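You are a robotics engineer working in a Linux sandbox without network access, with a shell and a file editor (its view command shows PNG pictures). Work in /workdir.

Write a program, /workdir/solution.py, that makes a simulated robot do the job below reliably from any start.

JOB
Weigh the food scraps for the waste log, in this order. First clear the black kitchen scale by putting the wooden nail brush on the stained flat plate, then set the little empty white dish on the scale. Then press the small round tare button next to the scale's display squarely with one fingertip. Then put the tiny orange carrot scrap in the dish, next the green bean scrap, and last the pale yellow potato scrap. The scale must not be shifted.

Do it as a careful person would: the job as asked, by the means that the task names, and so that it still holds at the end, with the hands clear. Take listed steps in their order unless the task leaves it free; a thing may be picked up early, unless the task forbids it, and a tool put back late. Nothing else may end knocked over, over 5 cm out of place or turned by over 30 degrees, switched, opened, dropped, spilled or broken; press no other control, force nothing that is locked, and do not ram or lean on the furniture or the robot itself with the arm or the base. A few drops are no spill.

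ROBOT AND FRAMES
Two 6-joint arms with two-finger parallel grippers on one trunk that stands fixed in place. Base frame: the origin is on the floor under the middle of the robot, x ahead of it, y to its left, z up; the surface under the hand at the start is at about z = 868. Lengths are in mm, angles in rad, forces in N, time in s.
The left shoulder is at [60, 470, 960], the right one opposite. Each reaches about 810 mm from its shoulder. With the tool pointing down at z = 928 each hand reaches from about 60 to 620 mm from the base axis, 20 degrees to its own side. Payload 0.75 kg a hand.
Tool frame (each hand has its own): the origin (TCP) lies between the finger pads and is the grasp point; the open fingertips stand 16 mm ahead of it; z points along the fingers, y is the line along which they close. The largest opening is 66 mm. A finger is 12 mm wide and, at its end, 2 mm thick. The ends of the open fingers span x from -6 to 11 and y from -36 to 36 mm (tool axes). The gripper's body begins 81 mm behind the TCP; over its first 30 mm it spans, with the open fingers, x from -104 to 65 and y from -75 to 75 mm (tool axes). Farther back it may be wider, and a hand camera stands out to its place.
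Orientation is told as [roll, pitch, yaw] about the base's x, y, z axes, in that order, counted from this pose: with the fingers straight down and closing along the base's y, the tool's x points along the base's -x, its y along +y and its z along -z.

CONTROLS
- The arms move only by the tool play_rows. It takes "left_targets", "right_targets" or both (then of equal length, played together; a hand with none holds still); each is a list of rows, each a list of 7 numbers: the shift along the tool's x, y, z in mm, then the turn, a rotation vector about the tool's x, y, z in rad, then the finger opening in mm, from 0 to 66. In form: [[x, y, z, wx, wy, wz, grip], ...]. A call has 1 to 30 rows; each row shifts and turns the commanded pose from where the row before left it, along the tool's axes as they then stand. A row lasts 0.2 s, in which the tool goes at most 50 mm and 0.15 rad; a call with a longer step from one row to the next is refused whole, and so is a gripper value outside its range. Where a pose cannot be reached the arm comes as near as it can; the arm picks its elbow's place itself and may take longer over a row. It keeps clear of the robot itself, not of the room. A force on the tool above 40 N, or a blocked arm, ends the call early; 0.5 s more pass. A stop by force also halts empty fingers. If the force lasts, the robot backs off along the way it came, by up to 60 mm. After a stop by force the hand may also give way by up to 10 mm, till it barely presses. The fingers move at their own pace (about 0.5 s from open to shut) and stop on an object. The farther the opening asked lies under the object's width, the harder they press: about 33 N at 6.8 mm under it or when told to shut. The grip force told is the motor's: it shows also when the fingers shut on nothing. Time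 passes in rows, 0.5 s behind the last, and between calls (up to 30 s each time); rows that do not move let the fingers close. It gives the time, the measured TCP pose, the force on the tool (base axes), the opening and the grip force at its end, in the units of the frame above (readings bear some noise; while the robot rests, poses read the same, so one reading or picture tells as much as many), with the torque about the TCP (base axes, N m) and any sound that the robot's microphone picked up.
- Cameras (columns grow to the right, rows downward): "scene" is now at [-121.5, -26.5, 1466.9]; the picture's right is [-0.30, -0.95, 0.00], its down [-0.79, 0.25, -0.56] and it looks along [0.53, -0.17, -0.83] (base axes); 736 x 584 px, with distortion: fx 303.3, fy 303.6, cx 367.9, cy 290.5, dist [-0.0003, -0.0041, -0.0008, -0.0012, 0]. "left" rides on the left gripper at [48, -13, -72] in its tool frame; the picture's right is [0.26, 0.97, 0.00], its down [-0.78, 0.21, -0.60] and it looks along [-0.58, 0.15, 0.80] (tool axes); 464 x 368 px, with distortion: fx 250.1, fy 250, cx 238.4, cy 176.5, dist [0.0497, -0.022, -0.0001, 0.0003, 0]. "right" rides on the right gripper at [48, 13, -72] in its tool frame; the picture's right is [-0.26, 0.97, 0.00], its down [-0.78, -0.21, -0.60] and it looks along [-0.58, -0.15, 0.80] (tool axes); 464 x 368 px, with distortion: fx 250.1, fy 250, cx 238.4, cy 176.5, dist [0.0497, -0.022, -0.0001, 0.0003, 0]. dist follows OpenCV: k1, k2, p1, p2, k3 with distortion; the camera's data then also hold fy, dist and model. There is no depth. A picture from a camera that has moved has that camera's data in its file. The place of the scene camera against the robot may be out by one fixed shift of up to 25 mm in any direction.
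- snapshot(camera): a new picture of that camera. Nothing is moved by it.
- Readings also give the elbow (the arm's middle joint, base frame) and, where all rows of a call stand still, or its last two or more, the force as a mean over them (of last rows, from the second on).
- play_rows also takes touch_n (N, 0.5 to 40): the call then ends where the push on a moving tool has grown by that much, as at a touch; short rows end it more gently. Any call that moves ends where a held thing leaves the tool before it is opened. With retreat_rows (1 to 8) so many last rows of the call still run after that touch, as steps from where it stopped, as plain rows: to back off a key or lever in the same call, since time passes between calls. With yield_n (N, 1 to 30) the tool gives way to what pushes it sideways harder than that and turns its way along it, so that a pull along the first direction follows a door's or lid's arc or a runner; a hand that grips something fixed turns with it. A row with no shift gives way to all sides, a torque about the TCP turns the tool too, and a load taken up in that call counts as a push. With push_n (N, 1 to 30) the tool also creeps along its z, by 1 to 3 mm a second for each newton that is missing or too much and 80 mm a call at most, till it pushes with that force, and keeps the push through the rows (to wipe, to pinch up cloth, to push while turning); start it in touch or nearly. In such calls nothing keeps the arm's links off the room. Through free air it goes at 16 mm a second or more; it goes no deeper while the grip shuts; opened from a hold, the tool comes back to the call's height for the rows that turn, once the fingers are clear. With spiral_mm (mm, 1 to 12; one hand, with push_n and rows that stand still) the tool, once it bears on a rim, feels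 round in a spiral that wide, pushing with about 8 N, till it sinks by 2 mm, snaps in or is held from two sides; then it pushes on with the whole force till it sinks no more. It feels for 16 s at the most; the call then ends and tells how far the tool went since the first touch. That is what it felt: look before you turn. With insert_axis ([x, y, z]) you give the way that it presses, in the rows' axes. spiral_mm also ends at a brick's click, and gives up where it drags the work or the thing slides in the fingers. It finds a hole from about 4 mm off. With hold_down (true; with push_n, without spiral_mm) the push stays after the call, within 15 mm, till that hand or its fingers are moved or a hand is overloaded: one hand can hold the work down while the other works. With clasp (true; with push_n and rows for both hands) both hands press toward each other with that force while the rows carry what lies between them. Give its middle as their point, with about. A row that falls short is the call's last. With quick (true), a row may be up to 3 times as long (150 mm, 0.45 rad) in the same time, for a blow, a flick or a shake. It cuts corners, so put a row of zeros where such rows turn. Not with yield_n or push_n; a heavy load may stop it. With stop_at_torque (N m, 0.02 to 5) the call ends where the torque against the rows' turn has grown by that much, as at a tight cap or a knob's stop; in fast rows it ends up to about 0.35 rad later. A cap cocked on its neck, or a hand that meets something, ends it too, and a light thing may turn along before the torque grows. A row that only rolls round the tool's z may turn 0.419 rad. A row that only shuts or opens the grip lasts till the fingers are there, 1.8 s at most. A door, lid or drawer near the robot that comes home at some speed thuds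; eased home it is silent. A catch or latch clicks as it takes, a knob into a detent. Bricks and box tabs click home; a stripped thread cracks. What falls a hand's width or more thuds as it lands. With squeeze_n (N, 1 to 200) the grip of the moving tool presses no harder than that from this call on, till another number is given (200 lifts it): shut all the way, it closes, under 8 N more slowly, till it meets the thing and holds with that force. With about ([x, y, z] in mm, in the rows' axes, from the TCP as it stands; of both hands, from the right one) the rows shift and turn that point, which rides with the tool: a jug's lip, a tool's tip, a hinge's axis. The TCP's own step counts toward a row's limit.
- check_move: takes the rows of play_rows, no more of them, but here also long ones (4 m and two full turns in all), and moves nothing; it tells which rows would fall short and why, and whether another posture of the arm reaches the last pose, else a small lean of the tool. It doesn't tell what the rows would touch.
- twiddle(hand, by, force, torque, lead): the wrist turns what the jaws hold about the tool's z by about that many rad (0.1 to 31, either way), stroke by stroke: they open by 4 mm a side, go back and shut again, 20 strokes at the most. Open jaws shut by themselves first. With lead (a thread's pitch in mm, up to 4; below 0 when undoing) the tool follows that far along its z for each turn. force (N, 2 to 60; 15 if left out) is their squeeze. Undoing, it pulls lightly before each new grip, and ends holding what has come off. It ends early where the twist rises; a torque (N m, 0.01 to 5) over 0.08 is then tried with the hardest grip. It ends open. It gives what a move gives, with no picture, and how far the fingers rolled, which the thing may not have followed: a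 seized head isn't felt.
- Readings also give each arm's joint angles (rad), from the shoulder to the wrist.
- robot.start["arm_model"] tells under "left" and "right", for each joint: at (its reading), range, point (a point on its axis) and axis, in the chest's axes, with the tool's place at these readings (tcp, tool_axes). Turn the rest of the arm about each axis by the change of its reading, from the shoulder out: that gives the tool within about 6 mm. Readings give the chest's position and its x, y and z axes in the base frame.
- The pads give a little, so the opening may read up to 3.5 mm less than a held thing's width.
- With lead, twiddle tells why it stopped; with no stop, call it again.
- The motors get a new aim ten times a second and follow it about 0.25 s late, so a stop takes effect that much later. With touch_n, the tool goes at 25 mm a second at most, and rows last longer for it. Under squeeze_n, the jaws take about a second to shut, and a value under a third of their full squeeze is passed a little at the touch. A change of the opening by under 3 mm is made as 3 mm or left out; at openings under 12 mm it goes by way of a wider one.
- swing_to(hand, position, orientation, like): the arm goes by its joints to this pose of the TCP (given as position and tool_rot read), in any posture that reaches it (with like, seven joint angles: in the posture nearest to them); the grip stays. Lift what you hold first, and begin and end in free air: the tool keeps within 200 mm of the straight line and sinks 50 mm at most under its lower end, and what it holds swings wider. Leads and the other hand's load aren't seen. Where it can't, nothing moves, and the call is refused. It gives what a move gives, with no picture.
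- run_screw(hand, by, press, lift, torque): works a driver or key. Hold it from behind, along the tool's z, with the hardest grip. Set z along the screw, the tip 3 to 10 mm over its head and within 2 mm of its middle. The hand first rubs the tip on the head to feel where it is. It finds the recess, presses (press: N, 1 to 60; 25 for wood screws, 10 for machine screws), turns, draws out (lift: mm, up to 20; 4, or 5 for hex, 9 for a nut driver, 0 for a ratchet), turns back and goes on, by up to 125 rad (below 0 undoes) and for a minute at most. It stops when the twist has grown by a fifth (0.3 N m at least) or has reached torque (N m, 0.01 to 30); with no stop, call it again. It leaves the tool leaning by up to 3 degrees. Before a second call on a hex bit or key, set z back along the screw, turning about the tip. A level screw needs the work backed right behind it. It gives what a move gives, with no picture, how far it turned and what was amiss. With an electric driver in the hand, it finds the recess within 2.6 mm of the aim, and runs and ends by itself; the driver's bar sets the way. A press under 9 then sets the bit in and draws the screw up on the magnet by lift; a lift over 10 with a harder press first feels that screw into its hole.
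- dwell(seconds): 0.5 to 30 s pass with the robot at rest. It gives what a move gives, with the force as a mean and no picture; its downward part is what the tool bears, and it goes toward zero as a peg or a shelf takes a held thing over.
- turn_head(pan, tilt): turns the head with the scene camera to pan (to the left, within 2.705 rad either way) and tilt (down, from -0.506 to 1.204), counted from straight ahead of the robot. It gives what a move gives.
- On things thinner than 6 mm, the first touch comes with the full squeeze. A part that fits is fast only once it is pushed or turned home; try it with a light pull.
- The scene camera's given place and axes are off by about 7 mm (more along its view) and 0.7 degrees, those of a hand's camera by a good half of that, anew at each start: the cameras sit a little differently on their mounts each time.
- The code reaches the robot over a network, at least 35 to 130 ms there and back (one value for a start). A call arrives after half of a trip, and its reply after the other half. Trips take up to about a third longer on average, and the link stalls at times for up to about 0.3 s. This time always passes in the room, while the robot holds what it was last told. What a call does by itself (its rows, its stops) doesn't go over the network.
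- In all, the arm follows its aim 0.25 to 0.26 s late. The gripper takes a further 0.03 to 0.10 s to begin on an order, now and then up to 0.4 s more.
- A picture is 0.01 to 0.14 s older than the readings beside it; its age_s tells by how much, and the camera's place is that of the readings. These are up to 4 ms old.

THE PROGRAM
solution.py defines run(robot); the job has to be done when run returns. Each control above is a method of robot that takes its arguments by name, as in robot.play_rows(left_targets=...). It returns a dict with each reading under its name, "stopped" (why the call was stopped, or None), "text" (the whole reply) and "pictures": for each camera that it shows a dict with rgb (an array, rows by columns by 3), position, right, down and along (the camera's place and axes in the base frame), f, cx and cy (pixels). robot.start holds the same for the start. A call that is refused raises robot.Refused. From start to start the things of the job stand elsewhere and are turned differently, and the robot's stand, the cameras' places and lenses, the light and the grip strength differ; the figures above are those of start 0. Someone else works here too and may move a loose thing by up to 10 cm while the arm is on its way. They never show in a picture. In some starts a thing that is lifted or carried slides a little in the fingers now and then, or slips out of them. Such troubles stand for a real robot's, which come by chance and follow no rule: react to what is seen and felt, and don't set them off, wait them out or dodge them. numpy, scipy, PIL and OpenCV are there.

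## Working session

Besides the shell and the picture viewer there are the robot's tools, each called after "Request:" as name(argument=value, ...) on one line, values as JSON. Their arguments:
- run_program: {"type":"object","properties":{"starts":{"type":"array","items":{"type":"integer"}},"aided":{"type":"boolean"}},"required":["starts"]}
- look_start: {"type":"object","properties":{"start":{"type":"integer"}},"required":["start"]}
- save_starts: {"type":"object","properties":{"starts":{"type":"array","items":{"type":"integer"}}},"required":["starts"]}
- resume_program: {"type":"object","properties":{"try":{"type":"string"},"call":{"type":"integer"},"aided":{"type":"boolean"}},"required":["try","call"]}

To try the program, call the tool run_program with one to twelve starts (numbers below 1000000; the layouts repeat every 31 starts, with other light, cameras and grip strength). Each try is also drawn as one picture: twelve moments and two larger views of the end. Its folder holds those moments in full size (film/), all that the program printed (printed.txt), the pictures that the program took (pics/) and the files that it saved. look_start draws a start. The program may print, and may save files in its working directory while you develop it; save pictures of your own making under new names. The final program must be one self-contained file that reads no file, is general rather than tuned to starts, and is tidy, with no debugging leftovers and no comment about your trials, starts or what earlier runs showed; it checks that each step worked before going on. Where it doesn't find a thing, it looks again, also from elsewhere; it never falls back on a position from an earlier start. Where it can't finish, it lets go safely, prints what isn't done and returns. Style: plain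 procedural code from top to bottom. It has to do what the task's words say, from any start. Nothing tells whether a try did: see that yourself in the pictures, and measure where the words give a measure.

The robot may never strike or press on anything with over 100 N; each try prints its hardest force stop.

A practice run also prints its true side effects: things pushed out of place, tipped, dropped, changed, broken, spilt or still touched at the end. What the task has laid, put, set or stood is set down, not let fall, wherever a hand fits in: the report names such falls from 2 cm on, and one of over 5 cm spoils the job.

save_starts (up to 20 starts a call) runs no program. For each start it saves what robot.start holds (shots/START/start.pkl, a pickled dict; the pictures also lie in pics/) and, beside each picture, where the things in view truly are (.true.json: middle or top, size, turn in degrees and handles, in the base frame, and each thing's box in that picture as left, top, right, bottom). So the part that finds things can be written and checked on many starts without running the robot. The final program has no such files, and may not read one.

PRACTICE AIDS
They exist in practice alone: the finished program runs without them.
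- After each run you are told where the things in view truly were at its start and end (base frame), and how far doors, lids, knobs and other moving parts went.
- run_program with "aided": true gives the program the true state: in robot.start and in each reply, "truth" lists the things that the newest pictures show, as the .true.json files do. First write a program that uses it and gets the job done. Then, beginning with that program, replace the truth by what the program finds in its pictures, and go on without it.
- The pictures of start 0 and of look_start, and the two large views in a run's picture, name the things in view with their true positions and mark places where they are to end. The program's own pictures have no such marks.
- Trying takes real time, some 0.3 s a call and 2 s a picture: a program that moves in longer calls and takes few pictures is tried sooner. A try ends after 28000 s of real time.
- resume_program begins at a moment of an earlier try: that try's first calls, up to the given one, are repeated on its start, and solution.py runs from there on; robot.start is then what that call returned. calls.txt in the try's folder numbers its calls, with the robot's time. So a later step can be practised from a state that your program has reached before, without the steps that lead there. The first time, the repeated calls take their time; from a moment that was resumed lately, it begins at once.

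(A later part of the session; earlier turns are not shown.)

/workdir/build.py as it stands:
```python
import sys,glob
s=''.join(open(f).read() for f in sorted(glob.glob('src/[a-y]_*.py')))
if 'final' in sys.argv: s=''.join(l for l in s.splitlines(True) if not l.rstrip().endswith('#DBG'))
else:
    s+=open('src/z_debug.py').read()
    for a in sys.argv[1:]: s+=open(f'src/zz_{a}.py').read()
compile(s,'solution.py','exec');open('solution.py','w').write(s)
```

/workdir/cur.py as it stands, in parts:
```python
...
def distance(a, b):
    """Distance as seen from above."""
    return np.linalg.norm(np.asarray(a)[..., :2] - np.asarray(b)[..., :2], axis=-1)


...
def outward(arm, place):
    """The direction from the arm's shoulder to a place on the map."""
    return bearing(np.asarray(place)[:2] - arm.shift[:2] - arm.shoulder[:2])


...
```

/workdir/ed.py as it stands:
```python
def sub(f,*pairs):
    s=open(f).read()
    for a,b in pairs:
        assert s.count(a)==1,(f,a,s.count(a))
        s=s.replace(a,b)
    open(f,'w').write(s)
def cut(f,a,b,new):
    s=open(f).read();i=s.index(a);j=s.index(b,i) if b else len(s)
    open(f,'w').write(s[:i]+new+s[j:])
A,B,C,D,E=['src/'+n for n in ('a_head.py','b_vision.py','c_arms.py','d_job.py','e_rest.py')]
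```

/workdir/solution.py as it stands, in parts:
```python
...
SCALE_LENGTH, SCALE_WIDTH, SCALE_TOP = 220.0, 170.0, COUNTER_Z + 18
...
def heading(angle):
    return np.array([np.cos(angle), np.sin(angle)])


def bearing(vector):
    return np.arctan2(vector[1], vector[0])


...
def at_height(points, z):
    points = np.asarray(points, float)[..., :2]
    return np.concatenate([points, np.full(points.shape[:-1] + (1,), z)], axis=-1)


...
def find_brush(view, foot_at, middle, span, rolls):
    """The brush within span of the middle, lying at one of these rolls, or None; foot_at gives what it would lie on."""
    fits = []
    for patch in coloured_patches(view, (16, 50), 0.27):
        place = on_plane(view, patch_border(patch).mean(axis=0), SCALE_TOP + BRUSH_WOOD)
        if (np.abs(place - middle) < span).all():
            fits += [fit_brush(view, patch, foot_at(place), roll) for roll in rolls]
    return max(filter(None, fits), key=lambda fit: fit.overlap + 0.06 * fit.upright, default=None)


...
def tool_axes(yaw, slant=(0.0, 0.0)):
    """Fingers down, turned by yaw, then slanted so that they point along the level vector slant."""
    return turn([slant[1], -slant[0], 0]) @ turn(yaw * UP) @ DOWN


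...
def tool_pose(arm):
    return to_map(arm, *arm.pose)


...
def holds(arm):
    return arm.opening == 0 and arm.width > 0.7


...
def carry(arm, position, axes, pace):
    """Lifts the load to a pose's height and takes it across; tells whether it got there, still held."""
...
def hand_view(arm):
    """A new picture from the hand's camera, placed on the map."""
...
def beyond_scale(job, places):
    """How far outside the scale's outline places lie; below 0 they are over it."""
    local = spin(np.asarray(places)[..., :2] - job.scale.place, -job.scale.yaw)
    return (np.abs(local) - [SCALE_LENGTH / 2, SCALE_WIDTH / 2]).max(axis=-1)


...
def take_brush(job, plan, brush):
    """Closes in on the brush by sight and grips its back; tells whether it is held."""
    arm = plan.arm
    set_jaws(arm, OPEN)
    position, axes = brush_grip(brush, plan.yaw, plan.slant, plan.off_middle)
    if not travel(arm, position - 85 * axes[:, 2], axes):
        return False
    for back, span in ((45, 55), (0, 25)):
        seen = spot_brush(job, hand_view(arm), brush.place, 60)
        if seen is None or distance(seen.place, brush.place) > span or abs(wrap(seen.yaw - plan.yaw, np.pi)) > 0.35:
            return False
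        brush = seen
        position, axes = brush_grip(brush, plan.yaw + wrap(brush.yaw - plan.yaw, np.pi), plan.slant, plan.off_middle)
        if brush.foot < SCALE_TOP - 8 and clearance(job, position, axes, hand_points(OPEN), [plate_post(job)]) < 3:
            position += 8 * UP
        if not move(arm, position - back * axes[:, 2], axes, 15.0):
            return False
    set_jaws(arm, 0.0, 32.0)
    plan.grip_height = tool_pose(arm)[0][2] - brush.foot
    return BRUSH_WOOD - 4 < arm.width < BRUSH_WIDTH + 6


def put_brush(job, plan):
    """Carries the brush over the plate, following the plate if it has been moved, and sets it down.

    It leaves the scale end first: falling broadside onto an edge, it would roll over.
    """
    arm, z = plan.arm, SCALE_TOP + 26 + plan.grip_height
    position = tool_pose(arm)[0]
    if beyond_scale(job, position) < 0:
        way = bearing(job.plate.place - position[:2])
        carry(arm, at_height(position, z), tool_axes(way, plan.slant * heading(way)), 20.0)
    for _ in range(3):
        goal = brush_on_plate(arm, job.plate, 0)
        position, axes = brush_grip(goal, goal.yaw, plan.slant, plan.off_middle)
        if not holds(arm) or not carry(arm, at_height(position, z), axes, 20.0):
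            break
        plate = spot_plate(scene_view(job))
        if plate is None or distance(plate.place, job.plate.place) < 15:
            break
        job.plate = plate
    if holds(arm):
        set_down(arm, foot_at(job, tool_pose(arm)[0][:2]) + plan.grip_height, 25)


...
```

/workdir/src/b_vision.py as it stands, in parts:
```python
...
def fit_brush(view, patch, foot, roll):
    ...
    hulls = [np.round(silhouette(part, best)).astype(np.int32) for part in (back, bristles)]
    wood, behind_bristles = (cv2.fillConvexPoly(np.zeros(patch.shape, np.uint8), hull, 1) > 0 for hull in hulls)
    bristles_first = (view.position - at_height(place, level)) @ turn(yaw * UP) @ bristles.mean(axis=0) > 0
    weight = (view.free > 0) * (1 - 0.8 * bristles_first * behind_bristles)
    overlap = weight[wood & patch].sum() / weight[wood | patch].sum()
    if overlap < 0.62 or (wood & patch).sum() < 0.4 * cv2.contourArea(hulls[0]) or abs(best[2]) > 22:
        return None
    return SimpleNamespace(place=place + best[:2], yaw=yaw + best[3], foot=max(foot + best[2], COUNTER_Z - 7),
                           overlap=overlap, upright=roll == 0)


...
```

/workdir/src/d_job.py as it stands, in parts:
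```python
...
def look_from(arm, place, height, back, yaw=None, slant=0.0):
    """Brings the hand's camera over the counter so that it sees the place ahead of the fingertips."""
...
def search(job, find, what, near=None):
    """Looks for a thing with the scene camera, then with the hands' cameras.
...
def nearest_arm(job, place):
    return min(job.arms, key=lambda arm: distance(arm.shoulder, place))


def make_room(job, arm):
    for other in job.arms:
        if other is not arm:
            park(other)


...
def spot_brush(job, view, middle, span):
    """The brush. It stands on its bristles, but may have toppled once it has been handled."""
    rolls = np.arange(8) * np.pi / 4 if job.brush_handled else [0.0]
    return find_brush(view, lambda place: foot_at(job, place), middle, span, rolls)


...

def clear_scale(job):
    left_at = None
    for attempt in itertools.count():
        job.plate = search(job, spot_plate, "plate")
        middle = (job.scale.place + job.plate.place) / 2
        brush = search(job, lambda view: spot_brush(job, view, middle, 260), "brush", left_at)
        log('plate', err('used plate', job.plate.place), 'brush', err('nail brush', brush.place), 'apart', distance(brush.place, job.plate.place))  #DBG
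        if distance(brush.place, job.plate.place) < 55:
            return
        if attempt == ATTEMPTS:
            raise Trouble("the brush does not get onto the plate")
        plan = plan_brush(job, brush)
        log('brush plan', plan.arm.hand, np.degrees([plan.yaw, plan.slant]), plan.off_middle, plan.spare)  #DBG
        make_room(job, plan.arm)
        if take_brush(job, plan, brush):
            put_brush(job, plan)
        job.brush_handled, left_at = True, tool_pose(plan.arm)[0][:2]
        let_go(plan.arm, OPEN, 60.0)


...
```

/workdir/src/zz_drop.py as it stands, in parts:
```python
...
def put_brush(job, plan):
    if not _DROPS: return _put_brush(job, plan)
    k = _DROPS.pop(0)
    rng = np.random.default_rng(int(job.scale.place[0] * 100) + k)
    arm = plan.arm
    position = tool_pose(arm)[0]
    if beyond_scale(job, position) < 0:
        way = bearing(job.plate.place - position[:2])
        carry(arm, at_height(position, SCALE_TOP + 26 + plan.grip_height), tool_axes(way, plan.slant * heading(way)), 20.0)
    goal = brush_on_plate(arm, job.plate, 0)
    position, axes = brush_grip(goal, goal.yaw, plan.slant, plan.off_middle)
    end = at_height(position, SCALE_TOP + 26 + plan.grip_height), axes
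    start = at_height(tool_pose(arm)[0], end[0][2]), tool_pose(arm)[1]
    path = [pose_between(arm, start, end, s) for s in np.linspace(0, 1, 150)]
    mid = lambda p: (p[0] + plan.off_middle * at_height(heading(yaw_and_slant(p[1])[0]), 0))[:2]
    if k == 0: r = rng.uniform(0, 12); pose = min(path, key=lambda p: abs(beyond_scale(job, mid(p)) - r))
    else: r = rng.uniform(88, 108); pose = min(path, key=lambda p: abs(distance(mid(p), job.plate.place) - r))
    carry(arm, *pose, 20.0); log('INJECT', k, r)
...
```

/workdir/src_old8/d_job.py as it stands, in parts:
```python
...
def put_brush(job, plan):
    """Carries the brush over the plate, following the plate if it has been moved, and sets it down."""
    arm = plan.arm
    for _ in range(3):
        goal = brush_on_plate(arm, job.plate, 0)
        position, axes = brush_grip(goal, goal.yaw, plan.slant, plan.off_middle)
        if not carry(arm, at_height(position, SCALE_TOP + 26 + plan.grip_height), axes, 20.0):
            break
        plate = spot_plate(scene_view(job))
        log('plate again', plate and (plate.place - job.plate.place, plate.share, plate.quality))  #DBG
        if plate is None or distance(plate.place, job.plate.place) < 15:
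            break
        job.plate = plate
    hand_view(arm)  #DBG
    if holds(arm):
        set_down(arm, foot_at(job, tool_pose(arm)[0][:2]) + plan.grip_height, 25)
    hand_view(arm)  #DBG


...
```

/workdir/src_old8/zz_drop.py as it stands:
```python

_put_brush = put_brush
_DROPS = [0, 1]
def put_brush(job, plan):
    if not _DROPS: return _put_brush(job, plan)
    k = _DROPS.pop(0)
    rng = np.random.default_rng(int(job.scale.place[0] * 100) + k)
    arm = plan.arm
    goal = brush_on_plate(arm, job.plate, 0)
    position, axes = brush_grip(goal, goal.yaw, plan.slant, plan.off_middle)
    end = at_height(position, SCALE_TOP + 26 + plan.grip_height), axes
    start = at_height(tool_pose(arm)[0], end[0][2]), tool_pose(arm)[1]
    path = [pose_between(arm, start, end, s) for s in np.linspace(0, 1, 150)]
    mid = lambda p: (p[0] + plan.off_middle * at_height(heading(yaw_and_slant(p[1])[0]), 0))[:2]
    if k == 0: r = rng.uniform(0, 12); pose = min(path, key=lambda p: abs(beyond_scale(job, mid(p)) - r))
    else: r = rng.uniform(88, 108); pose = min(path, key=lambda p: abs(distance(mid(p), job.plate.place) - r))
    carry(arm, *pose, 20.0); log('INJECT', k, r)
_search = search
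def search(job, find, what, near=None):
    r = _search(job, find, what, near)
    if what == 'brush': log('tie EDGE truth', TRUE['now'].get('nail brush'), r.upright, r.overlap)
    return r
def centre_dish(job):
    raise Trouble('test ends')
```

```bash
cd /workdir; cat > /tmp/e12.py <<'EOF'
from ed import *
sub(B,("overlap=overlap, upright=roll == 0)","overlap=overlap, upright=roll == 0 and overlap > 0.8)"))
sub(D,('''def clear_scale(job):
''','''def locate_brush(job, near):
    """Searches for the brush. A toppled one is hard to place from afar, so it gets a closer look."""
    middle = (job.scale.place + job.plate.place) / 2
    brush = search(job, lambda view: spot_brush(job, view, middle, 260), "brush", near)
    if brush.upright:
        return brush
    arm = nearest_arm(job, brush.place)
    make_room(job, arm)
    return spot_brush(job, look_from(arm, brush.place, 150, 60, outward(arm, brush.place), 0.3), brush.place, 70) or brush


def clear_scale(job):
'''),('''        middle = (job.scale.place + job.plate.place) / 2
        brush = search(job, lambda view: spot_brush(job, view, middle, 260), "brush", left_at)
''','''        brush = locate_brush(job, left_at)
'''),("'apart', distance(brush.place, job.plate.place))","'apart', distance(brush.place, job.plate.place), brush.upright, brush.overlap)"))
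EOF
PYTHONPATH=.:$PYTHONPATH python3 /tmp/e12.py; python3 build.py drop
```

```text
(no output)
```

Request:
run_program(starts=[3003,3001,3006,3007,3009,3002], aided=true)

```text
start 3003: the program ran to its end; ended at 159 s after 86 calls; force stops 0; side effects: none; picture: runs/049_start3003/film.png
truly, at the start (base frame, mm): nail brush middle [300.0, 41.0, 903.0], turned -94.0 degrees; used plate middle [597.0, 110.0, 878.0], turned -60.0 degrees; tablet dish middle [311.0, 342.0, 883.0], turned -79.0 degrees; kitchen scale pan top [300.0, 41.0, 886.0], turned -94.0 degrees; kitchen scale tare button middle [193.0, -7.0, 887.0], slid to -0.0 (shut 0.0, open 2.0); carrot scrap middle [420.0, -186.0, 871.0], turned -108.0 degrees; bean scrap middle [421.0, -116.0, 871.0], turned 38.0 degrees; potato scrap middle [394.0, -76.0, 871.0], turned -152.0 degrees; kitchen scale middle [282.0, 42.0, 877.0], turned -94.0 degrees; dial middle [290.0, -216.0, 916.0], turned to 0.0 degrees (shut 0.0, open 355.0); kitchen timer middle [290.0, -216.0, 885.0], turned -90.0 degrees
truly, at the end (base frame, mm): nail brush middle [598.0, 115.0, 891.0], turned -33.0 degrees; used plate middle [597.0, 110.0, 878.0], turned -60.0 degrees; tablet dish middle [311.0, 342.0, 883.0], turned -79.0 degrees; kitchen scale pan top [300.0, 41.0, 886.0], turned -94.0 degrees; kitchen scale tare button middle [193.0, -7.0, 887.0], slid to -0.0 (shut 0.0, open 2.0); kitchen scale middle [282.0, 42.0, 877.0], turned -94.0 degrees; dial middle [290.0, -216.0, 916.0], turned to 0.0 degrees (shut 0.0, open 355.0); kitchen timer middle [290.0, -216.0, 885.0], turned -90.0 degrees
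truly, parts that move: kitchen scale tare button slides from 0 (shut) to 2 (open) mm: -0 at the start, -0 to -0 on the way, -0 at the end; dial turns from 0 (shut) to 355 (open) degrees: 0 at the start, 0 to 0 on the way, 0 at the end; top bench drawer unit drawer slides from 0 (shut) to 475 (open) mm: 0 at the start, 0 to 0 on the way, 0 at the end; second bench drawer unit drawer slides from 0 (shut) to 475 (open) mm: 0 at the start, 0 to 0 on the way, 0 at the end; red stop button slides from 0 (shut) to 4 (open) mm: -0 at the start, -0 to -0 on the way, -0 at the end; green wash button slides from 0 (shut) to 4 (open) mm: -0 at the start, -0 to -0 on the way, -0 at the end; belt switch turns from 0 (shut) to 50 (open) degrees: 0 at the start, 0 to 0 on the way, 0 at the end
Stopped: test ends. Not done: dish on the scale, tare, carrot scrap in the dish, bean scrap in the dish, potato scrap in the dish, last check.

start 3001: the program ran to its end; ended at 257 s after 121 calls; force stops 0; side effects: none; picture: runs/049_start3001/film.png
truly, at the start (base frame, mm): nail brush middle [395.0, -25.0, 903.0], turned -90.0 degrees; used plate middle [649.0, 67.0, 878.0], turned 67.0 degrees; tablet dish middle [400.0, 282.0, 883.0], turned 113.0 degrees; kitchen scale pan top [395.0, -25.0, 886.0], turned -90.0 degrees; kitchen scale tare button middle [291.0, -80.0, 887.0], slid to -0.0 (shut 0.0, open 2.0); carrot scrap middle [455.0, -277.0, 871.0], turned -160.0 degrees; bean scrap middle [427.0, -239.0, 871.0], turned -39.0 degrees; potato scrap middle [484.0, -200.0, 871.0], turned 79.0 degrees; kitchen scale middle [377.0, -25.0, 877.0], turned -90.0 degrees; dial middle [340.0, -294.0, 916.0], turned to 0.0 degrees (shut 0.0, open 355.0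); kitchen timer middle [340.0, -294.0, 885.0], turned -90.0 degrees
truly, at the end (base frame, mm): nail brush middle [506.0, 26.0, 898.0], turned -9.0 degrees; used plate middle [649.0, 67.0, 878.0], turned 67.0 degrees; tablet dish middle [400.0, 282.0, 883.0], turned 113.0 degrees; kitchen scale pan top [395.0, -25.0, 886.0], turned -90.0 degrees; kitchen scale tare button middle [291.0, -80.0, 887.0], slid to -0.0 (shut 0.0, open 2.0); carrot scrap middle [455.0, -277.0, 871.0], turned -160.0 degrees; bean scrap middle [427.0, -239.0, 871.0], turned -39.0 degrees; potato scrap middle [484.0, -200.0, 871.0], turned 79.0 degrees; kitchen scale middle [377.0, -25.0, 877.0], turned -90.0 degrees; dial middle [340.0, -294.0, 916.0], turned to 0.0 degrees (shut 0.0, open 355.0); kitchen timer middle [340.0, -294.0, 885.0], turned -90.0 degrees
truly, parts that move: kitchen scale tare button slides from 0 (shut) to 2 (open) mm: -0 at the start, -0 to -0 on the way, -0 at the end; dial turns from 0 (shut) to 355 (open) degrees: 0 at the start, 0 to 0 on the way, 0 at the end; top bench drawer unit drawer slides from 0 (shut) to 475 (open) mm: 0 at the start, 0 to 0 on the way, 0 at the end; second bench drawer unit drawer slides from 0 (shut) to 475 (open) mm: 0 at the start, 0 to 0 on the way, 0 at the end
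Stopped: the brush does not get onto the plate. Not done: brush on the plate, dish on the scale, tare, carrot scrap in the dish, bean scrap in the dish, potato scrap in the dish, last check.

start 3006: the program ran to its end; ended at 189 s after 91 calls; force stops 0; side effects: none; picture: runs/049_start3006/film.png
truly, at the start (base frame, mm): nail brush middle [320.0, -8.0, 903.0], turned -76.0 degrees; used plate middle [550.0, 23.0, 878.0], turned 3.0 degrees; tablet dish middle [325.0, 232.0, 883.0], turned 42.0 degrees; kitchen scale pan top [320.0, -8.0, 886.0], turned -76.0 degrees; kitchen scale tare button middle [232.0, -86.0, 887.0], slid to -0.0 (shut 0.0, open 2.0); carrot scrap middle [298.0, -179.0, 871.0], turned -161.0 degrees; bean scrap middle [464.0, -237.0, 871.0], turned 2.0 degrees; potato scrap middle [318.0, -142.0, 871.0], turned 85.0 degrees; kitchen scale middle [303.0, -12.0, 877.0], turned -76.0 degrees; dial middle [261.0, -280.0, 916.0], turned to 0.0 degrees (shut 0.0, open 355.0); kitchen timer middle [261.0, -280.0, 885.0], turned -90.0 degrees; top bench drawer unit drawer middle [468.0, 200.0, 744.0], slid to 0.0 (shut 0.0, open 475.0)
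truly, at the end (base frame, mm): nail brush middle [546.0, 22.0, 892.0], turned -43.0 degrees; used plate middle [550.0, 23.0, 878.0], turned 3.0 degrees; tablet dish middle [325.0, 232.0, 883.0], turned 42.0 degrees; kitchen scale pan top [320.0, -8.0, 886.0], turned -76.0 degrees; kitchen scale tare button middle [232.0, -86.0, 887.0], slid to -0.0 (shut 0.0, open 2.0); carrot scrap middle [298.0, -179.0, 871.0], turned -161.0 degrees; potato scrap middle [318.0, -142.0, 871.0], turned 85.0 degrees; kitchen scale middle [303.0, -12.0, 877.0], turned -76.0 degrees; dial middle [261.0, -280.0, 916.0], turned to 0.0 degrees (shut 0.0, open 355.0); kitchen timer middle [261.0, -280.0, 885.0], turned -90.0 degrees
truly, parts that move: kitchen scale tare button slides from 0 (shut) to 2 (open) mm: -0 at the start, -0 to -0 on the way, -0 at the end; dial turns from 0 (shut) to 355 (open) degrees: 0 at the start, 0 to 0 on the way, 0 at the end; top bench drawer unit drawer slides from 0 (shut) to 475 (open) mm: 0 at the start, 0 to 0 on the way, 0 at the end; second bench drawer unit drawer slides from 0 (shut) to 475 (open) mm: 0 at the start, 0 to 0 on the way, 0 at the end; red stop button slides from 0 (shut) to 4 (open) mm: -0 at the start, -0 to -0 on the way, -0 at the end; green wash button slides from 0 (shut) to 4 (open) mm: -0 at the start, -0 to -0 on the way, -0 at the end
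Stopped: test ends. Not done: dish on the scale, tare, carrot scrap in the dish, bean scrap in the dish, potato scrap in the dish, last check.

start 3007: the program ran to its end; ended at 163 s after 93 calls; force stops 0; side effects: none; picture: runs/049_start3007/film.png
truly, at the start (base frame, mm): nail brush middle [342.0, -137.0, 903.0], turned -86.0 degrees; used plate middle [640.0, -128.0, 878.0], turned 53.0 degrees; tablet dish middle [407.0, 52.0, 883.0], turned -166.0 degrees; kitchen scale pan top [342.0, -137.0, 886.0], turned -86.0 degrees; kitchen scale tare button middle [242.0, -199.0, 887.0], slid to -0.0 (shut 0.0, open 2.0); carrot scrap middle [324.0, -388.0, 871.0], turned 53.0 degrees; bean scrap middle [388.0, -303.0, 871.0], turned 76.0 degrees; potato scrap middle [405.0, -484.0, 871.0], turned 180.0 degrees; kitchen scale middle [324.0, -138.0, 877.0], turned -86.0 degrees; dial middle [290.0, -454.0, 916.0], turned to 0.0 degrees (shut 0.0, open 355.0); kitchen timer middle [290.0, -454.0, 885.0], turned -90.0 degrees
truly, at the end (base frame, mm): nail brush middle [604.0, -145.0, 895.0], turned -149.0 degrees; used plate middle [640.0, -128.0, 878.0], turned 53.0 degrees; tablet dish middle [407.0, 52.0, 883.0], turned -166.0 degrees; kitchen scale pan top [342.0, -137.0, 886.0], turned -86.0 degrees; kitchen scale tare button middle [242.0, -199.0, 887.0], slid to -0.0 (shut 0.0, open 2.0); carrot scrap middle [324.0, -388.0, 871.0], turned 53.0 degrees; bean scrap middle [388.0, -303.0, 871.0], turned 76.0 degrees; potato scrap middle [405.0, -484.0, 871.0], turned 180.0 degrees; kitchen scale middle [324.0, -138.0, 877.0], turned -86.0 degrees; dial middle [290.0, -454.0, 916.0], turned to 0.0 degrees (shut 0.0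, open 355.0); kitchen timer middle [290.0, -454.0, 885.0], turned -90.0 degrees
truly, parts that move: kitchen scale tare button slides from 0 (shut) to 2 (open) mm: -0 at the start, -0 to -0 on the way, -0 at the end; dial turns from 0 (shut) to 355 (open) degrees: 0 at the start, 0 to 0 on the way, 0 at the end; top bench drawer unit drawer slides from 0 (shut) to 475 (open) mm: 0 at the start, 0 to 0 on the way, 0 at the end; second bench drawer unit drawer slides from 0 (shut) to 475 (open) mm: 0 at the start, 0 to 0 on the way, 0 at the end; red stop button slides from 0 (shut) to 4 (open) mm: -0 at the start, -0 to -0 on the way, -0 at the end; green wash button slides from 0 (shut) to 4 (open) mm: -0 at the start, -0 to -0 on the way, -0 at the end; belt switch turns from 0 (shut) to 50 (open) degrees: 0 at the start, 0 to 0 on the way, 0 at the end
Stopped: test ends. Not done: dish on the scale, tare, carrot scrap in the dish, bean scrap in the dish, potato scrap in the dish, last check.

start 3009: the program ran to its end; ended at 162 s after 86 calls; force stops 0; side effects: none; picture: runs/049_start3009/film.png
truly, at the start (base frame, mm): nail brush middle [379.0, -49.0, 903.0], turned -101.0 degrees; used plate middle [645.0, -64.0, 878.0], turned -177.0 degrees; tablet dish middle [408.0, 195.0, 883.0], turned -35.0 degrees; kitchen scale pan top [379.0, -49.0, 886.0], turned -101.0 degrees; kitchen scale tare button middle [266.0, -82.0, 887.0], slid to -0.0 (shut 0.0, open 2.0); carrot scrap middle [393.0, -317.0, 871.0], turned -114.0 degrees; bean scrap middle [291.0, -293.0, 871.0], turned 118.0 degrees; potato scrap middle [448.0, -238.0, 871.0], turned -76.0 degrees; kitchen scale middle [361.0, -45.0, 877.0], turned -101.0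 degrees; dial middle [290.0, -371.0, 916.0], turned to 0.0 degrees (shut 0.0, open 355.0); kitchen timer middle [290.0, -371.0, 885.0], turned -90.0 degrees; top bench drawer unit drawer middle [468.0, 150.0, 744.0], slid to 0.0 (shut 0.0, open 475.0)
truly, at the end (base frame, mm): nail brush middle [625.0, -69.0, 891.0], turned -145.0 degrees; used plate middle [645.0, -64.0, 878.0], turned -177.0 degrees; tablet dish middle [408.0, 195.0, 883.0], turned -35.0 degrees; kitchen scale pan top [379.0, -49.0, 886.0], turned -101.0 degrees; kitchen scale tare button middle [266.0, -82.0, 887.0], slid to -0.0 (shut 0.0, open 2.0); carrot scrap middle [393.0, -317.0, 871.0], turned -114.0 degrees; bean scrap middle [291.0, -293.0, 871.0], turned 118.0 degrees; potato scrap middle [448.0, -238.0, 871.0], turned -76.0 degrees; kitchen scale middle [361.0, -45.0, 877.0], turned -101.0 degrees; dial middle [290.0, -371.0, 916.0], turned to 0.0 degrees (shut 0.0, open 355.0); kitchen timer middle [290.0, -371.0, 885.0], turned -90.0 degrees
truly, parts that move: kitchen scale tare button slides from 0 (shut) to 2 (open) mm: -0 at the start, -0 to -0 on the way, -0 at the end; dial turns from 0 (shut) to 355 (open) degrees: 0 at the start, 0 to 0 on the way, 0 at the end; top bench drawer unit drawer slides from 0 (shut) to 475 (open) mm: 0 at the start, 0 to 0 on the way, 0 at the end; second bench drawer unit drawer slides from 0 (shut) to 475 (open) mm: 0 at the start, 0 to 0 on the way, 0 at the end; red stop button slides from 0 (shut) to 4 (open) mm: -0 at the start, -0 to -0 on the way, -0 at the end; green wash button slides from 0 (shut) to 4 (open) mm: -0 at the start, -0 to -0 on the way, -0 at the end; belt switch turns from 0 (shut) to 50 (open) degrees: 0 at the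 start, 0 to 0 on the way, 0 at the end
Stopped: test ends. Not done: dish on the scale, tare, carrot scrap in the dish, bean scrap in the dish, potato scrap in the dish, last check.

start 3002: the program ran to its end; ended at 137 s after 82 calls; force stops 0; side effects: none; picture: runs/049_start3002/film.png
truly, at the start (base frame, mm): nail brush middle [398.0, 209.0, 903.0], turned -90.0 degrees; used plate middle [632.0, 244.0, 878.0], turned -94.0 degrees; tablet dish middle [398.0, 389.0, 883.0], turned -13.0 degrees; kitchen scale pan top [398.0, 209.0, 886.0], turned -90.0 degrees; kitchen scale tare button middle [294.0, 154.0, 887.0], slid to -0.0 (shut 0.0, open 2.0); carrot scrap middle [378.0, 101.0, 871.0], turned 131.0 degrees; bean scrap middle [447.0, -83.0, 871.0], turned 39.0 degrees; potato scrap middle [454.0, -26.0, 871.0], turned 154.0 degrees; kitchen scale middle [380.0, 209.0, 877.0], turned -90.0 degrees
truly, at the end (base frame, mm): nail brush middle [622.0, 242.0, 891.0], turned -22.0 degrees; used plate middle [632.0, 244.0, 878.0], turned -94.0 degrees; tablet dish middle [398.0, 389.0, 883.0], turned -13.0 degrees; kitchen scale pan top [398.0, 209.0, 886.0], turned -90.0 degrees; kitchen scale tare button middle [294.0, 154.0, 887.0], slid to -0.0 (shut 0.0, open 2.0); carrot scrap middle [378.0, 101.0, 871.0], turned 131.0 degrees; kitchen scale middle [380.0, 209.0, 877.0], turned -90.0 degrees
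truly, parts that move: kitchen scale tare button slides from 0 (shut) to 2 (open) mm: -0 at the start, -0 to -0 on the way, -0 at the end; top bench drawer unit drawer slides from 0 (shut) to 475 (open) mm: 0 at the start, 0 to 0 on the way, 0 at the end; second bench drawer unit drawer slides from 0 (shut) to 475 (open) mm: 0 at the start, 0 to 0 on the way, 0 at the end; red stop button slides from 0 (shut) to 4 (open) mm: -0 at the start, -0 to -0 on the way, -0 at the end; green wash button slides from 0 (shut) to 4 (open) mm: -0 at the start, -0 to -0 on the way, -0 at the end; belt switch turns from 0 (shut) to 50 (open) degrees: 0 at the start, 0 to 0 on the way, 0 at the end; main switch turns from 0 (shut) to 90 (open) degrees: 0 at the start, 0 to 0 on the way, 0 at the end; dial turns from 0 (shut) to 355 (open) degrees: 0 at the start, 0 to 0 on the way, 0 at the end
Stopped: test ends. Not done: dish on the scale, tare, carrot scrap in the dish, bean scrap in the dish, potato scrap in the dish, last check.
```

```bash
cd /workdir; for s in 3001 3003 3006 3007 3009 3002; do echo == $s; grep -E "INJECT|EDGE|apart|brush seen|brush grip|touch|brush plan" runs/049_start$s/log.txt | cut -c1-150 | head -28; done; python3 /tmp/b4.py 049_start3001 049_start3006 049_start3007 049_start3009 049_start3003 049_start3002
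```

```text
== 3001
0 #16 37s tie EDGE truth [395.0, -25.0, 903.0] tilt 0 z [886.0, 920.0] True 0.98 
0 #16 37s plate e[-2.6 -0.4] brush e[4.1 0. ] apart 263.70 True 0.98 
0 #16 37s brush plan left [-90.2  40. ] 10 0.41 
0 #18 44s brush seen (e[3.1 0. ] 90.94 888.21 0.95 True) 
0 #20 46s brush seen (e[1.3 0.1] 91.34 888.83 0.96 True) 
0 #23 50s brush grip 35.00 [ 0.8 -1.4  1. ] 
0 #27 62s INJECT 0 9.34 
0 #33 73s tie EDGE truth [508.0, 28.0, 898.0] tilt 78 z [862.0, 933.0] False 0.66 
0 #35 80s plate e[-1.8 -0.6] brush e[5.3 0.5] apart 139.11 True 0.92 
0 #35 80s brush plan left [19.7 44. ] 20 0.07 
0 #38 86s brush seen (e[35.9 34.9] 3.28 868.03 0.75 False) 
0 #40 90s brush seen (e[4.  0.4] 8.59 868.27 0.85 True) 
0 #45 100s tie EDGE truth [506.0, 26.0, 898.0] tilt 90 z [864.0, 932.0] False 0.68 
0 #47 106s plate e[-1.4  0.2] brush e[11.8 -5.6] apart 138.06 True 0.92 
0 #47 106s brush plan left [-2.1 40. ] 12 4.64 
0 #50 111s brush seen (e[36.7 20.6] 167.50 868.12 0.72 False) 
0 #52 114s brush seen (e[24.5 -5.3] 174.57 868.66 0.84 False) 
0 #57 124s tie EDGE truth [506.0, 26.0, 898.0] tilt 90 z [864.0, 932.0] False 0.67 
0 #59 131s plate e[-1.6  0.1] brush e[11.5 -5.8] apart 138.07 True 0.91 
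0 #59 131s brush plan left [-2.1 40. ] 12 4.80 
0 #62 136s brush seen (e[36.4 20.5] 167.76 868.13 0.73 False) 
0 #64 138s brush seen (e[23.9 -5.2] 174.62 868.62 0.85 False) 
0 #69 148s tie EDGE truth [506.0, 26.0, 898.0] tilt 90 z [864.0, 932.0] False 0.68 
0 #71 155s plate e[-1.5 -0.1] brush e[11.2 -5.8] apart 138.47 True 0.91 
0 #71 155s brush plan left [-2. 40.] 12 4.55 
0 #74 159s brush seen (e[38.1 20.7] 166.98 868.13 0.73 False) 
0 #76 162s brush seen (e[23.2 -5.4] 175.57 869.24 0.80 False) 
0 #81 172s tie EDGE truth [506.0, 26.0, 898.0] tilt 90 z [864.0, 932.0] False 0.69 
== 3003
0 #16 38s tie EDGE truth [300.0, 41.0, 903.0] tilt 0 z [886.0, 920.0] True 0.92 
0 #16 38s plate e[0.1 0. ] brush e[0.3 2.4] apart 304.23 True 0.92 
0 #16 38s brush plan left [-94.2  30. ] 4 13.45 
0 #18 45s brush seen (e[-6.5 -0.4] 85.60 886.40 0.96 True) 
0 #20 48s brush seen (e[-7.4 -0.7] 85.92 887.14 0.96 True) 
0 #23 51s brush grip 34.90 [-0.1 -0.7  1.2] 
0 #26 62s INJECT 0 3.63 
0 #32 74s tie EDGE truth [420.0, 44.0, 896.0] tilt 15 z [866.0, 926.0] False 0.81 
0 #34 80s plate e[0.3 0.1] brush e[-3.6 -4.7] apart 194.27 True 0.95 
0 #34 80s brush plan left [20.5 30. ] 4 13.38 
0 #37 86s brush seen (e[8.6 6.3] 7.40 872.99 0.88 True) 
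0 #39 89s brush seen (e[-9.5  0.2] 15.46 870.63 0.85 False) 
0 #42 93s brush grip 34.90 [ 0.8  0.2 -0.5] 
0 #44 98s INJECT 1 99.59 
0 #50 110s tie EDGE truth [477.0, 72.0, 897.0] tilt 19 z [866.0, 929.0] True 0.86 
0 #50 110s plate e[ 0.3 -0.4] brush e[9.9 0.7] apart 116.36 True 0.86 
0 #50 110s brush plan left [17.7 30. ] 4 13.09 
0 #53 118s brush seen (e[-0.5  1.7] 20.71 887.04 0.89 True) 
0 #55 120s brush seen (e[2.4 2.9] 20.90 886.74 0.90 True) 
0 #58 124s brush grip 34.90 [ 0.8 -0.1  0.9] 
0 #77 144s touch left at 906.6 in 912.94 878.94 steps [0.7 0.8 1.1 1.7 1.4 0.1 0.3 0.1] trail 17.84 push 16.20 9.30 
0 #85 157s tie EDGE truth [598.0, 115.0, 891.0] tilt 0 z [874.0, 908.0] True 0.90 
0 #85 157s plate e[0.4 0.5] brush e[-2.9 -0.1] apart 4.97 True 0.90 
== 3006
0 #16 39s tie EDGE truth [320.0, -8.0, 903.0] tilt 0 z [886.0, 920.0] True 0.94 
0 #16 39s plate e[-4.5 -1.2] brush e[-3.8 -1.8] apart 231.45 True 0.94 
0 #16 39s brush plan left [-76.8  30. ] 4 4.36 
0 #18 46s brush seen (e[ 2.6 -0.9] 103.60 887.31 0.97 True) 
0 #20 48s brush seen (e[ 2.5 -1.2] 103.35 887.17 0.98 True) 
0 #23 52s brush grip 35.00 [-0.4 -2.   0.4] 
0 #25 56s INJECT 0 5.70 
0 #31 67s tie EDGE truth [324.0, -7.0, 903.0] tilt 0 z [886.0, 920.0] True 0.96 
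0 #31 67s plate e[-4.5 -1.2] brush e[-4.5 -1.9] apart 228.00 True 0.96 
0 #31 67s brush plan left [-75.5  30. ] 4 4.37 
0 #33 74s brush seen (e[ 2.4 -1. ] 104.42 887.37 0.97 True) 
0 #35 77s brush seen (e[ 2.  -1.5] 104.13 887.08 0.98 True) 
0 #38 81s brush grip 34.60 [ 2.3 -1.3 -0.7] 
0 #41 91s INJECT 1 107.12 
0 #47 103s tie EDGE truth [433.0, -17.0, 905.0] tilt 90 z [886.0, 925.0] False 0.92 
0 #49 109s plate e[-5.2 -1.3] brush e[2.3 4.3] apart 114.78 True 0.86 
0 #49 109s brush plan left [ 5.7 30. ] 4 1.28 
0 #53 122s brush seen None 
0 #57 131s tie EDGE truth [351.0, -34.0, 904.0] tilt 90 z [886.0, 922.0] False 0.88 
0 #59 138s plate e[-4.6 -1.2] brush e[ 0.  -6.1] apart 203.96 False 0.97 
0 #59 138s brush plan left [ 3.5 30. ] 4 4.41 
0 #62 149s brush seen (e[ 1.7 -4.7] 2.32 886.11 0.96 False) 
0 #64 152s brush seen (e[ 0.4 -5.2] 1.94 886.44 0.96 False) 
0 #67 156s brush grip 33.00 [ 2.1 -0.4 -1.6] 
0 #82 174s touch left at 902.2 in 910.41 876.41 steps [ 2.2  1.5  3.1  0.8  0.8  0.1  0.2 -0.1] trail 11.44 push 7.60 2.20 
0 #90 188s tie EDGE truth [546.0, 22.0, 892.0] tilt 90 z [874.0, 910.0] True 0.84 
0 #90 188s plate e[-4.8 -1.1] brush e[-15.9  -9.9] apart 17.96 True 0.84 
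== 3007
0 #16 32s tie EDGE truth [342.0, -137.0, 903.0] tilt 0 z [886.0, 920.0] True 0.97 
0 #16 32s plate e[3.3 0.6] brush e[ 8.4 -0.5] apart 293.16 True 0.97 
0 #16 32s brush plan right [95.6 35. ] 4 11.15 
0 #18 40s brush seen (e[ 4.8 -0.7] 93.74 889.83 0.96 True) 
0 #20 42s brush seen (e[ 4.  -1.3] 93.22 889.80 0.96 True) 
0 #23 46s brush grip 35.10 [-0.  -1.3 -1.9] 
0 #27 57s INJECT 0 11.66 
0 #33 68s tie EDGE truth [468.0, -135.0, 895.0] tilt 87 z [864.0, 926.0] False 0.77 
0 #35 74s plate e[3.2 0.7] brush e[9.  2.2] apart 166.31 True 0.92 
0 #35 74s brush plan right [-14.  35.] 4 11.26 
0 #38 79s brush seen (e[ 16.3 -20.6] 175.81 867.95 0.84 False) 
0 #40 82s brush seen (e[ 30.9 -11.3] 172.33 861.00 0.86 True) 
0 #43 86s brush grip 33.90 [ 1.8 -0.8 -1.4] 
0 #44 89s INJECT 1 98.97 
0 #50 100s tie EDGE truth [472.0, -147.0, 894.0] tilt 86 z [864.0, 925.0] False 0.77 
0 #52 105s plate e[2.7 0.7] brush e[10.9  3.2] apart 160.60 True 0.92 
0 #52 105s brush plan right [-15.1  35. ] 4 11.65 
0 #55 110s brush seen (e[ 15.  -19.7] 174.26 867.93 0.85 False) 
0 #57 113s brush seen (e[ 37.9 -10.8] 170.75 861.00 0.89 True) 
0 #60 118s brush grip 33.60 [1.8 0.8 3.6] 
0 #80 138s touch right at 901.6 in 915.56 881.56 steps [ 1.2  1.   2.1  1.7  1.5  0.7 -0.1  0.2] trail 12.78 push 10.40 4.70 
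0 #88 150s tie EDGE truth [604.0, -145.0, 895.0] tilt 89 z [873.0, 916.0] False 0.75 
0 #90 156s plate e[1.  0.6] brush e[ 9.6 -5.8] apart 36.04 False 0.92 
== 3009
0 #16 37s tie EDGE truth [379.0, -49.0, 903.0] tilt 0 z [886.0, 920.0] True 0.95 
0 #16 37s plate e[-1.5  3. ] brush e[0.  1.9] apart 264.83 True 0.95 
0 #16 37s brush plan right [78.1 40. ] 14 4.08 
0 #18 44s brush seen (e[ 5.5 -0.6] 77.93 891.26 0.96 True) 
0 #20 46s brush seen (e[ 4.6 -1.3] 77.76 890.64 0.96 True) 
0 #23 49s brush grip 35.20 [1.7 0.8 1.3] 
0 #26 59s INJECT 0 9.96 
0 #32 69s tie EDGE truth [497.0, -67.0, 896.0] tilt 90 z [864.0, 928.0] False 0.76 
0 #34 76s plate e[-0.3  3.3] brush e[10.   3.7] apart 137.76 True 0.92 
0 #34 76s brush plan right [-14.6  40. ] 14 2.96 
0 #37 82s brush seen (e[ 28.8 -32.5] 173.30 868.05 0.76 False) 
0 #39 85s brush seen (e[ 33.1 -18.4] 171.69 861.00 0.85 True) 
0 #42 89s brush grip 33.20 [ 1.7  0.3 -1.4] 
0 #45 94s INJECT 1 105.01 
0 #51 106s tie EDGE truth [511.0, -120.0, 885.0] tilt 180 z [868.0, 902.0] False 0.66 
0 #53 112s plate e[-1.2  3.6] brush e[ 5.3 -0.2] apart 140.89 False 0.87 
0 #53 112s brush plan right [ 1.6 40. ] 14 3.46 
0 #55 116s brush seen (e[13.7 -9.9] 0.36 867.96 0.77 False) 
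0 #57 118s brush seen (e[12.7 -8. ] -0.20 868.02 0.79 False) 
0 #60 122s brush grip 34.80 [1.4 0.  1.3] 
0 #74 137s touch right at 904.9 in 913.35 879.35 steps [1.8 2.1 2.1 0.2 1.5 0.1 0.1 0.7] trail 8.44 push 8.30 6.30 
0 #82 150s tie EDGE truth [625.0, -69.0, 891.0] tilt 180 z [874.0, 908.0] False 0.75 
0 #84 156s plate e[-2.5  3.6] brush e[6.2 0.6] apart 13.83 False 0.81 
== 3002
0 #21 39s tie EDGE truth [398.0, 209.0, 903.0] tilt 0 z [886.0, 920.0] True 0.95 
0 #21 39s plate e[-8.6 -2.8] brush e[-1.3 -1.8] apart 229.26 True 0.95 
0 #21 39s brush plan left [-89.6  15. ] 4 5.75 
0 #23 46s brush seen (e[ 2.  -2.1] 90.33 891.93 0.98 True) 
0 #25 48s brush seen (e[ 2.2 -2.2] 90.12 891.84 0.97 True) 
0 #28 52s brush grip 35.10 [ 0.2 -0.1 -0. ] 
0 #31 63s INJECT 0 9.83 
0 #37 72s tie EDGE truth [495.0, 216.0, 904.0] tilt 1 z [886.0, 922.0] True 0.93 
0 #37 72s plate e[-8.6 -3. ] brush e[19.   6.7] apart 110.92 True 0.93 
0 #37 72s brush plan left [-9.2 15. ] 4 5.66 
0 #39 78s brush seen (e[0.9 0.2] 171.48 887.81 0.98 True) 
0 #41 80s brush seen (e[0.9 0.8] 171.70 888.06 0.98 True) 
0 #44 84s brush grip 34.90 [-0.5  0.3 -3.2] 
0 #47 89s INJECT 1 99.58 
0 #53 99s tie EDGE truth [520.0, 218.0, 904.0] tilt 2 z [886.0, 923.0] True 0.94 
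0 #53 99s plate e[-7.9 -3. ] brush e[14.3  4.7] apart 91.61 True 0.94 
0 #53 99s brush plan left [-15.1  15. ] 4 5.08 
0 #55 105s brush seen (e[1.6 0.2] 164.46 887.47 0.98 True) 
0 #57 107s brush seen (e[0.4 0.7] 164.68 888.15 0.98 True) 
0 #60 111s brush grip 35.10 [ 1.7  0.5 -0.5] 
0 #73 124s touch left at 903.5 in 911.47 877.47 steps [1.5 1.6 1.7 2.3 0.9 0.2 0.5 0.1] trail 6.57 push 14.00 5.50 
0 #81 136s tie EDGE truth [622.0, 242.0, 891.0] tilt 0 z [874.0, 908.0] True 0.92 
0 #81 136s plate e[-8.9 -2.9] brush e[ 1.2 -1.7] apart 0.77 True 0.92 
```

View /workdir/v/a.png

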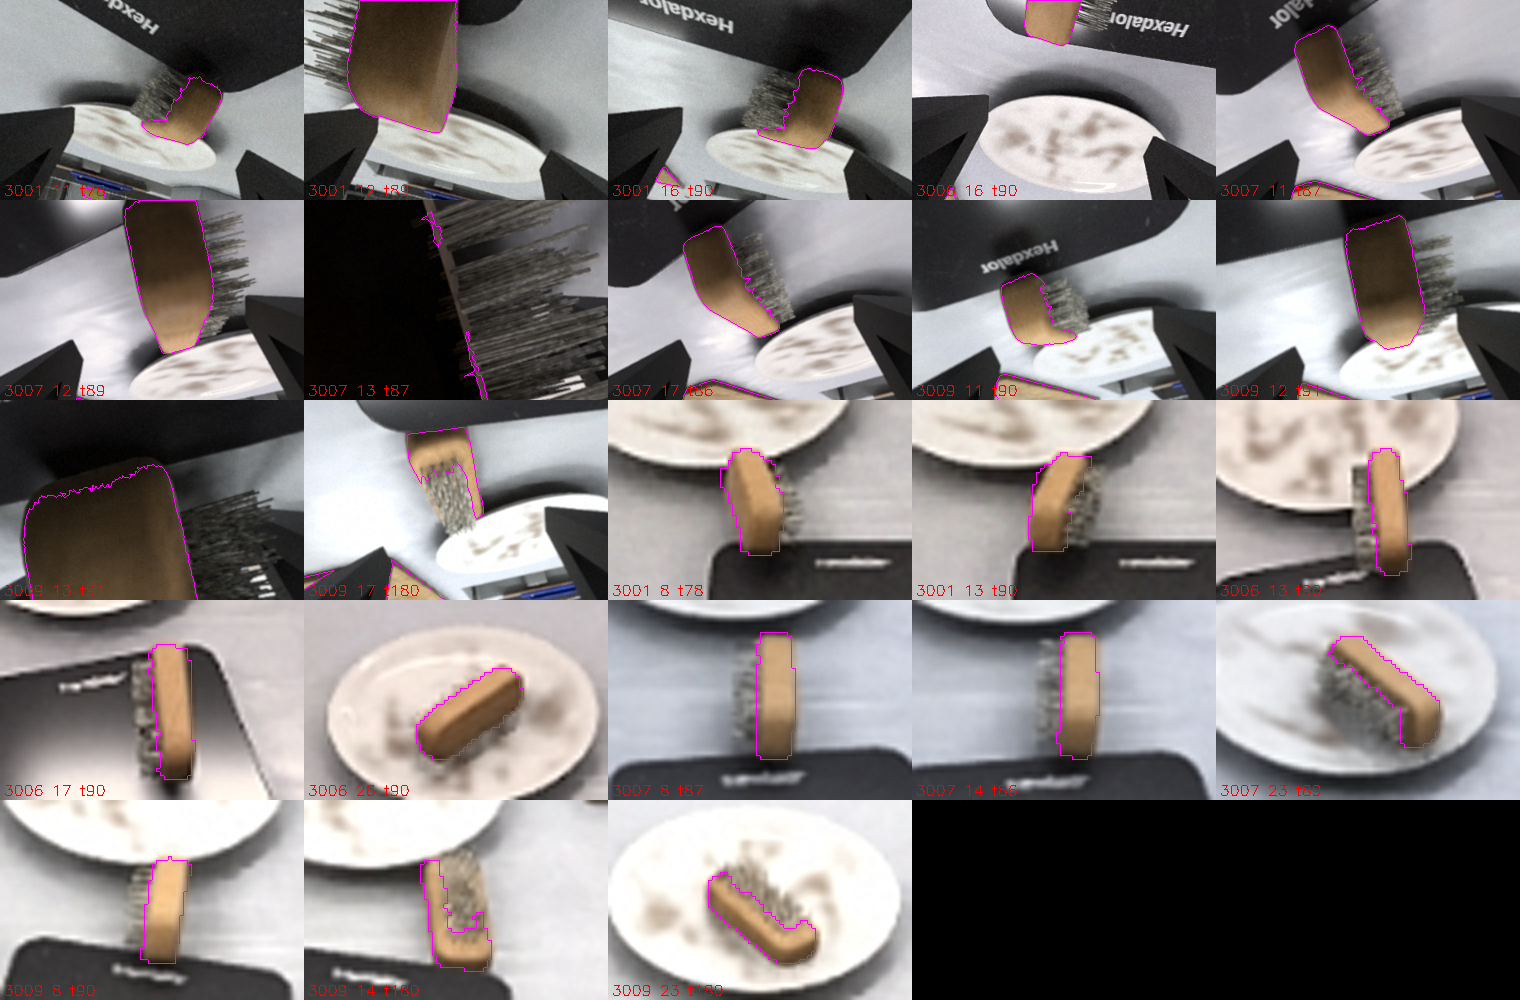

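```bash
cd /workdir; cat > /tmp/e13.py <<'EOF'
from ed import *
sub(B,("upright=roll == 0 and overlap > 0.8)","upright=roll == 0)"),
("fit.overlap + 0.06 * fit.upright,","fit.overlap + 0.06 * (fit.upright and fit.overlap > 0.8),\n              "))
sub(D,('''    """Carries the brush over the plate, following the plate if it has been moved, and sets it down.

    It leaves the scale end first: falling broadside onto an edge, it would roll over.
    """
    arm, z = plan.arm, SCALE_TOP + 26 + plan.grip_height
    position = tool_pose(arm)[0]
    if beyond_scale(job, position) < 0:
        way = bearing(job.plate.place - position[:2])
        carry(arm, at_height(position, z), tool_axes(way, plan.slant * heading(way)), 20.0)
''','''    """Carries the brush over the plate, following the plate if it has been moved, and sets it down."""
    arm = plan.arm
'''),("if not holds(arm) or not carry(arm, at_height(position, z), axes, 20.0):","if not carry(arm, at_height(position, SCALE_TOP + 26 + plan.grip_height), axes, 20.0):"),
("seen = spot_brush(job, hand_view(arm), brush.place, 60)\n","seen = spot_brush(job, hand_view(arm), brush.place, 60) if brush.upright else brush\n"))
cut(D,'def locate_brush','def clear_scale','''def locate_brush(job, near):
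    """Searches for the brush. A toppled one is hard to place from afar or end on, so it is sighted from above."""
    middle = (job.scale.place + job.plate.place) / 2
    brush = search(job, lambda view: spot_brush(job, view, middle, 260), "brush", near)
    if not brush.upright:
        arm = nearest_arm(job, job.plate.place)
        make_room(job, arm)
        view = look_from(arm, brush.place, 150, 60, outward(arm, brush.place), 0.3)
        brush = spot_brush(job, view, brush.place, 70) or brush
        brush.upright = False
    return brush


''')
sub('src/zz_drop.py',("""    position = tool_pose(arm)[0]
    if beyond_scale(job, position) < 0:
        way = bearing(job.plate.place - position[:2])
        carry(arm, at_height(position, SCALE_TOP + 26 + plan.grip_height), tool_axes(way, plan.slant * heading(way)), 20.0)
""",""))
EOF
PYTHONPATH=.:$PYTHONPATH python3 /tmp/e13.py; python3 build.py drop; grep -n -A1 "0.06 \*" solution.py
```

```text
405:    return max(filter(None, fits), key=lambda fit: fit.overlap + 0.06 * (fit.upright and fit.overlap > 0.8),
406-               default=None)
```

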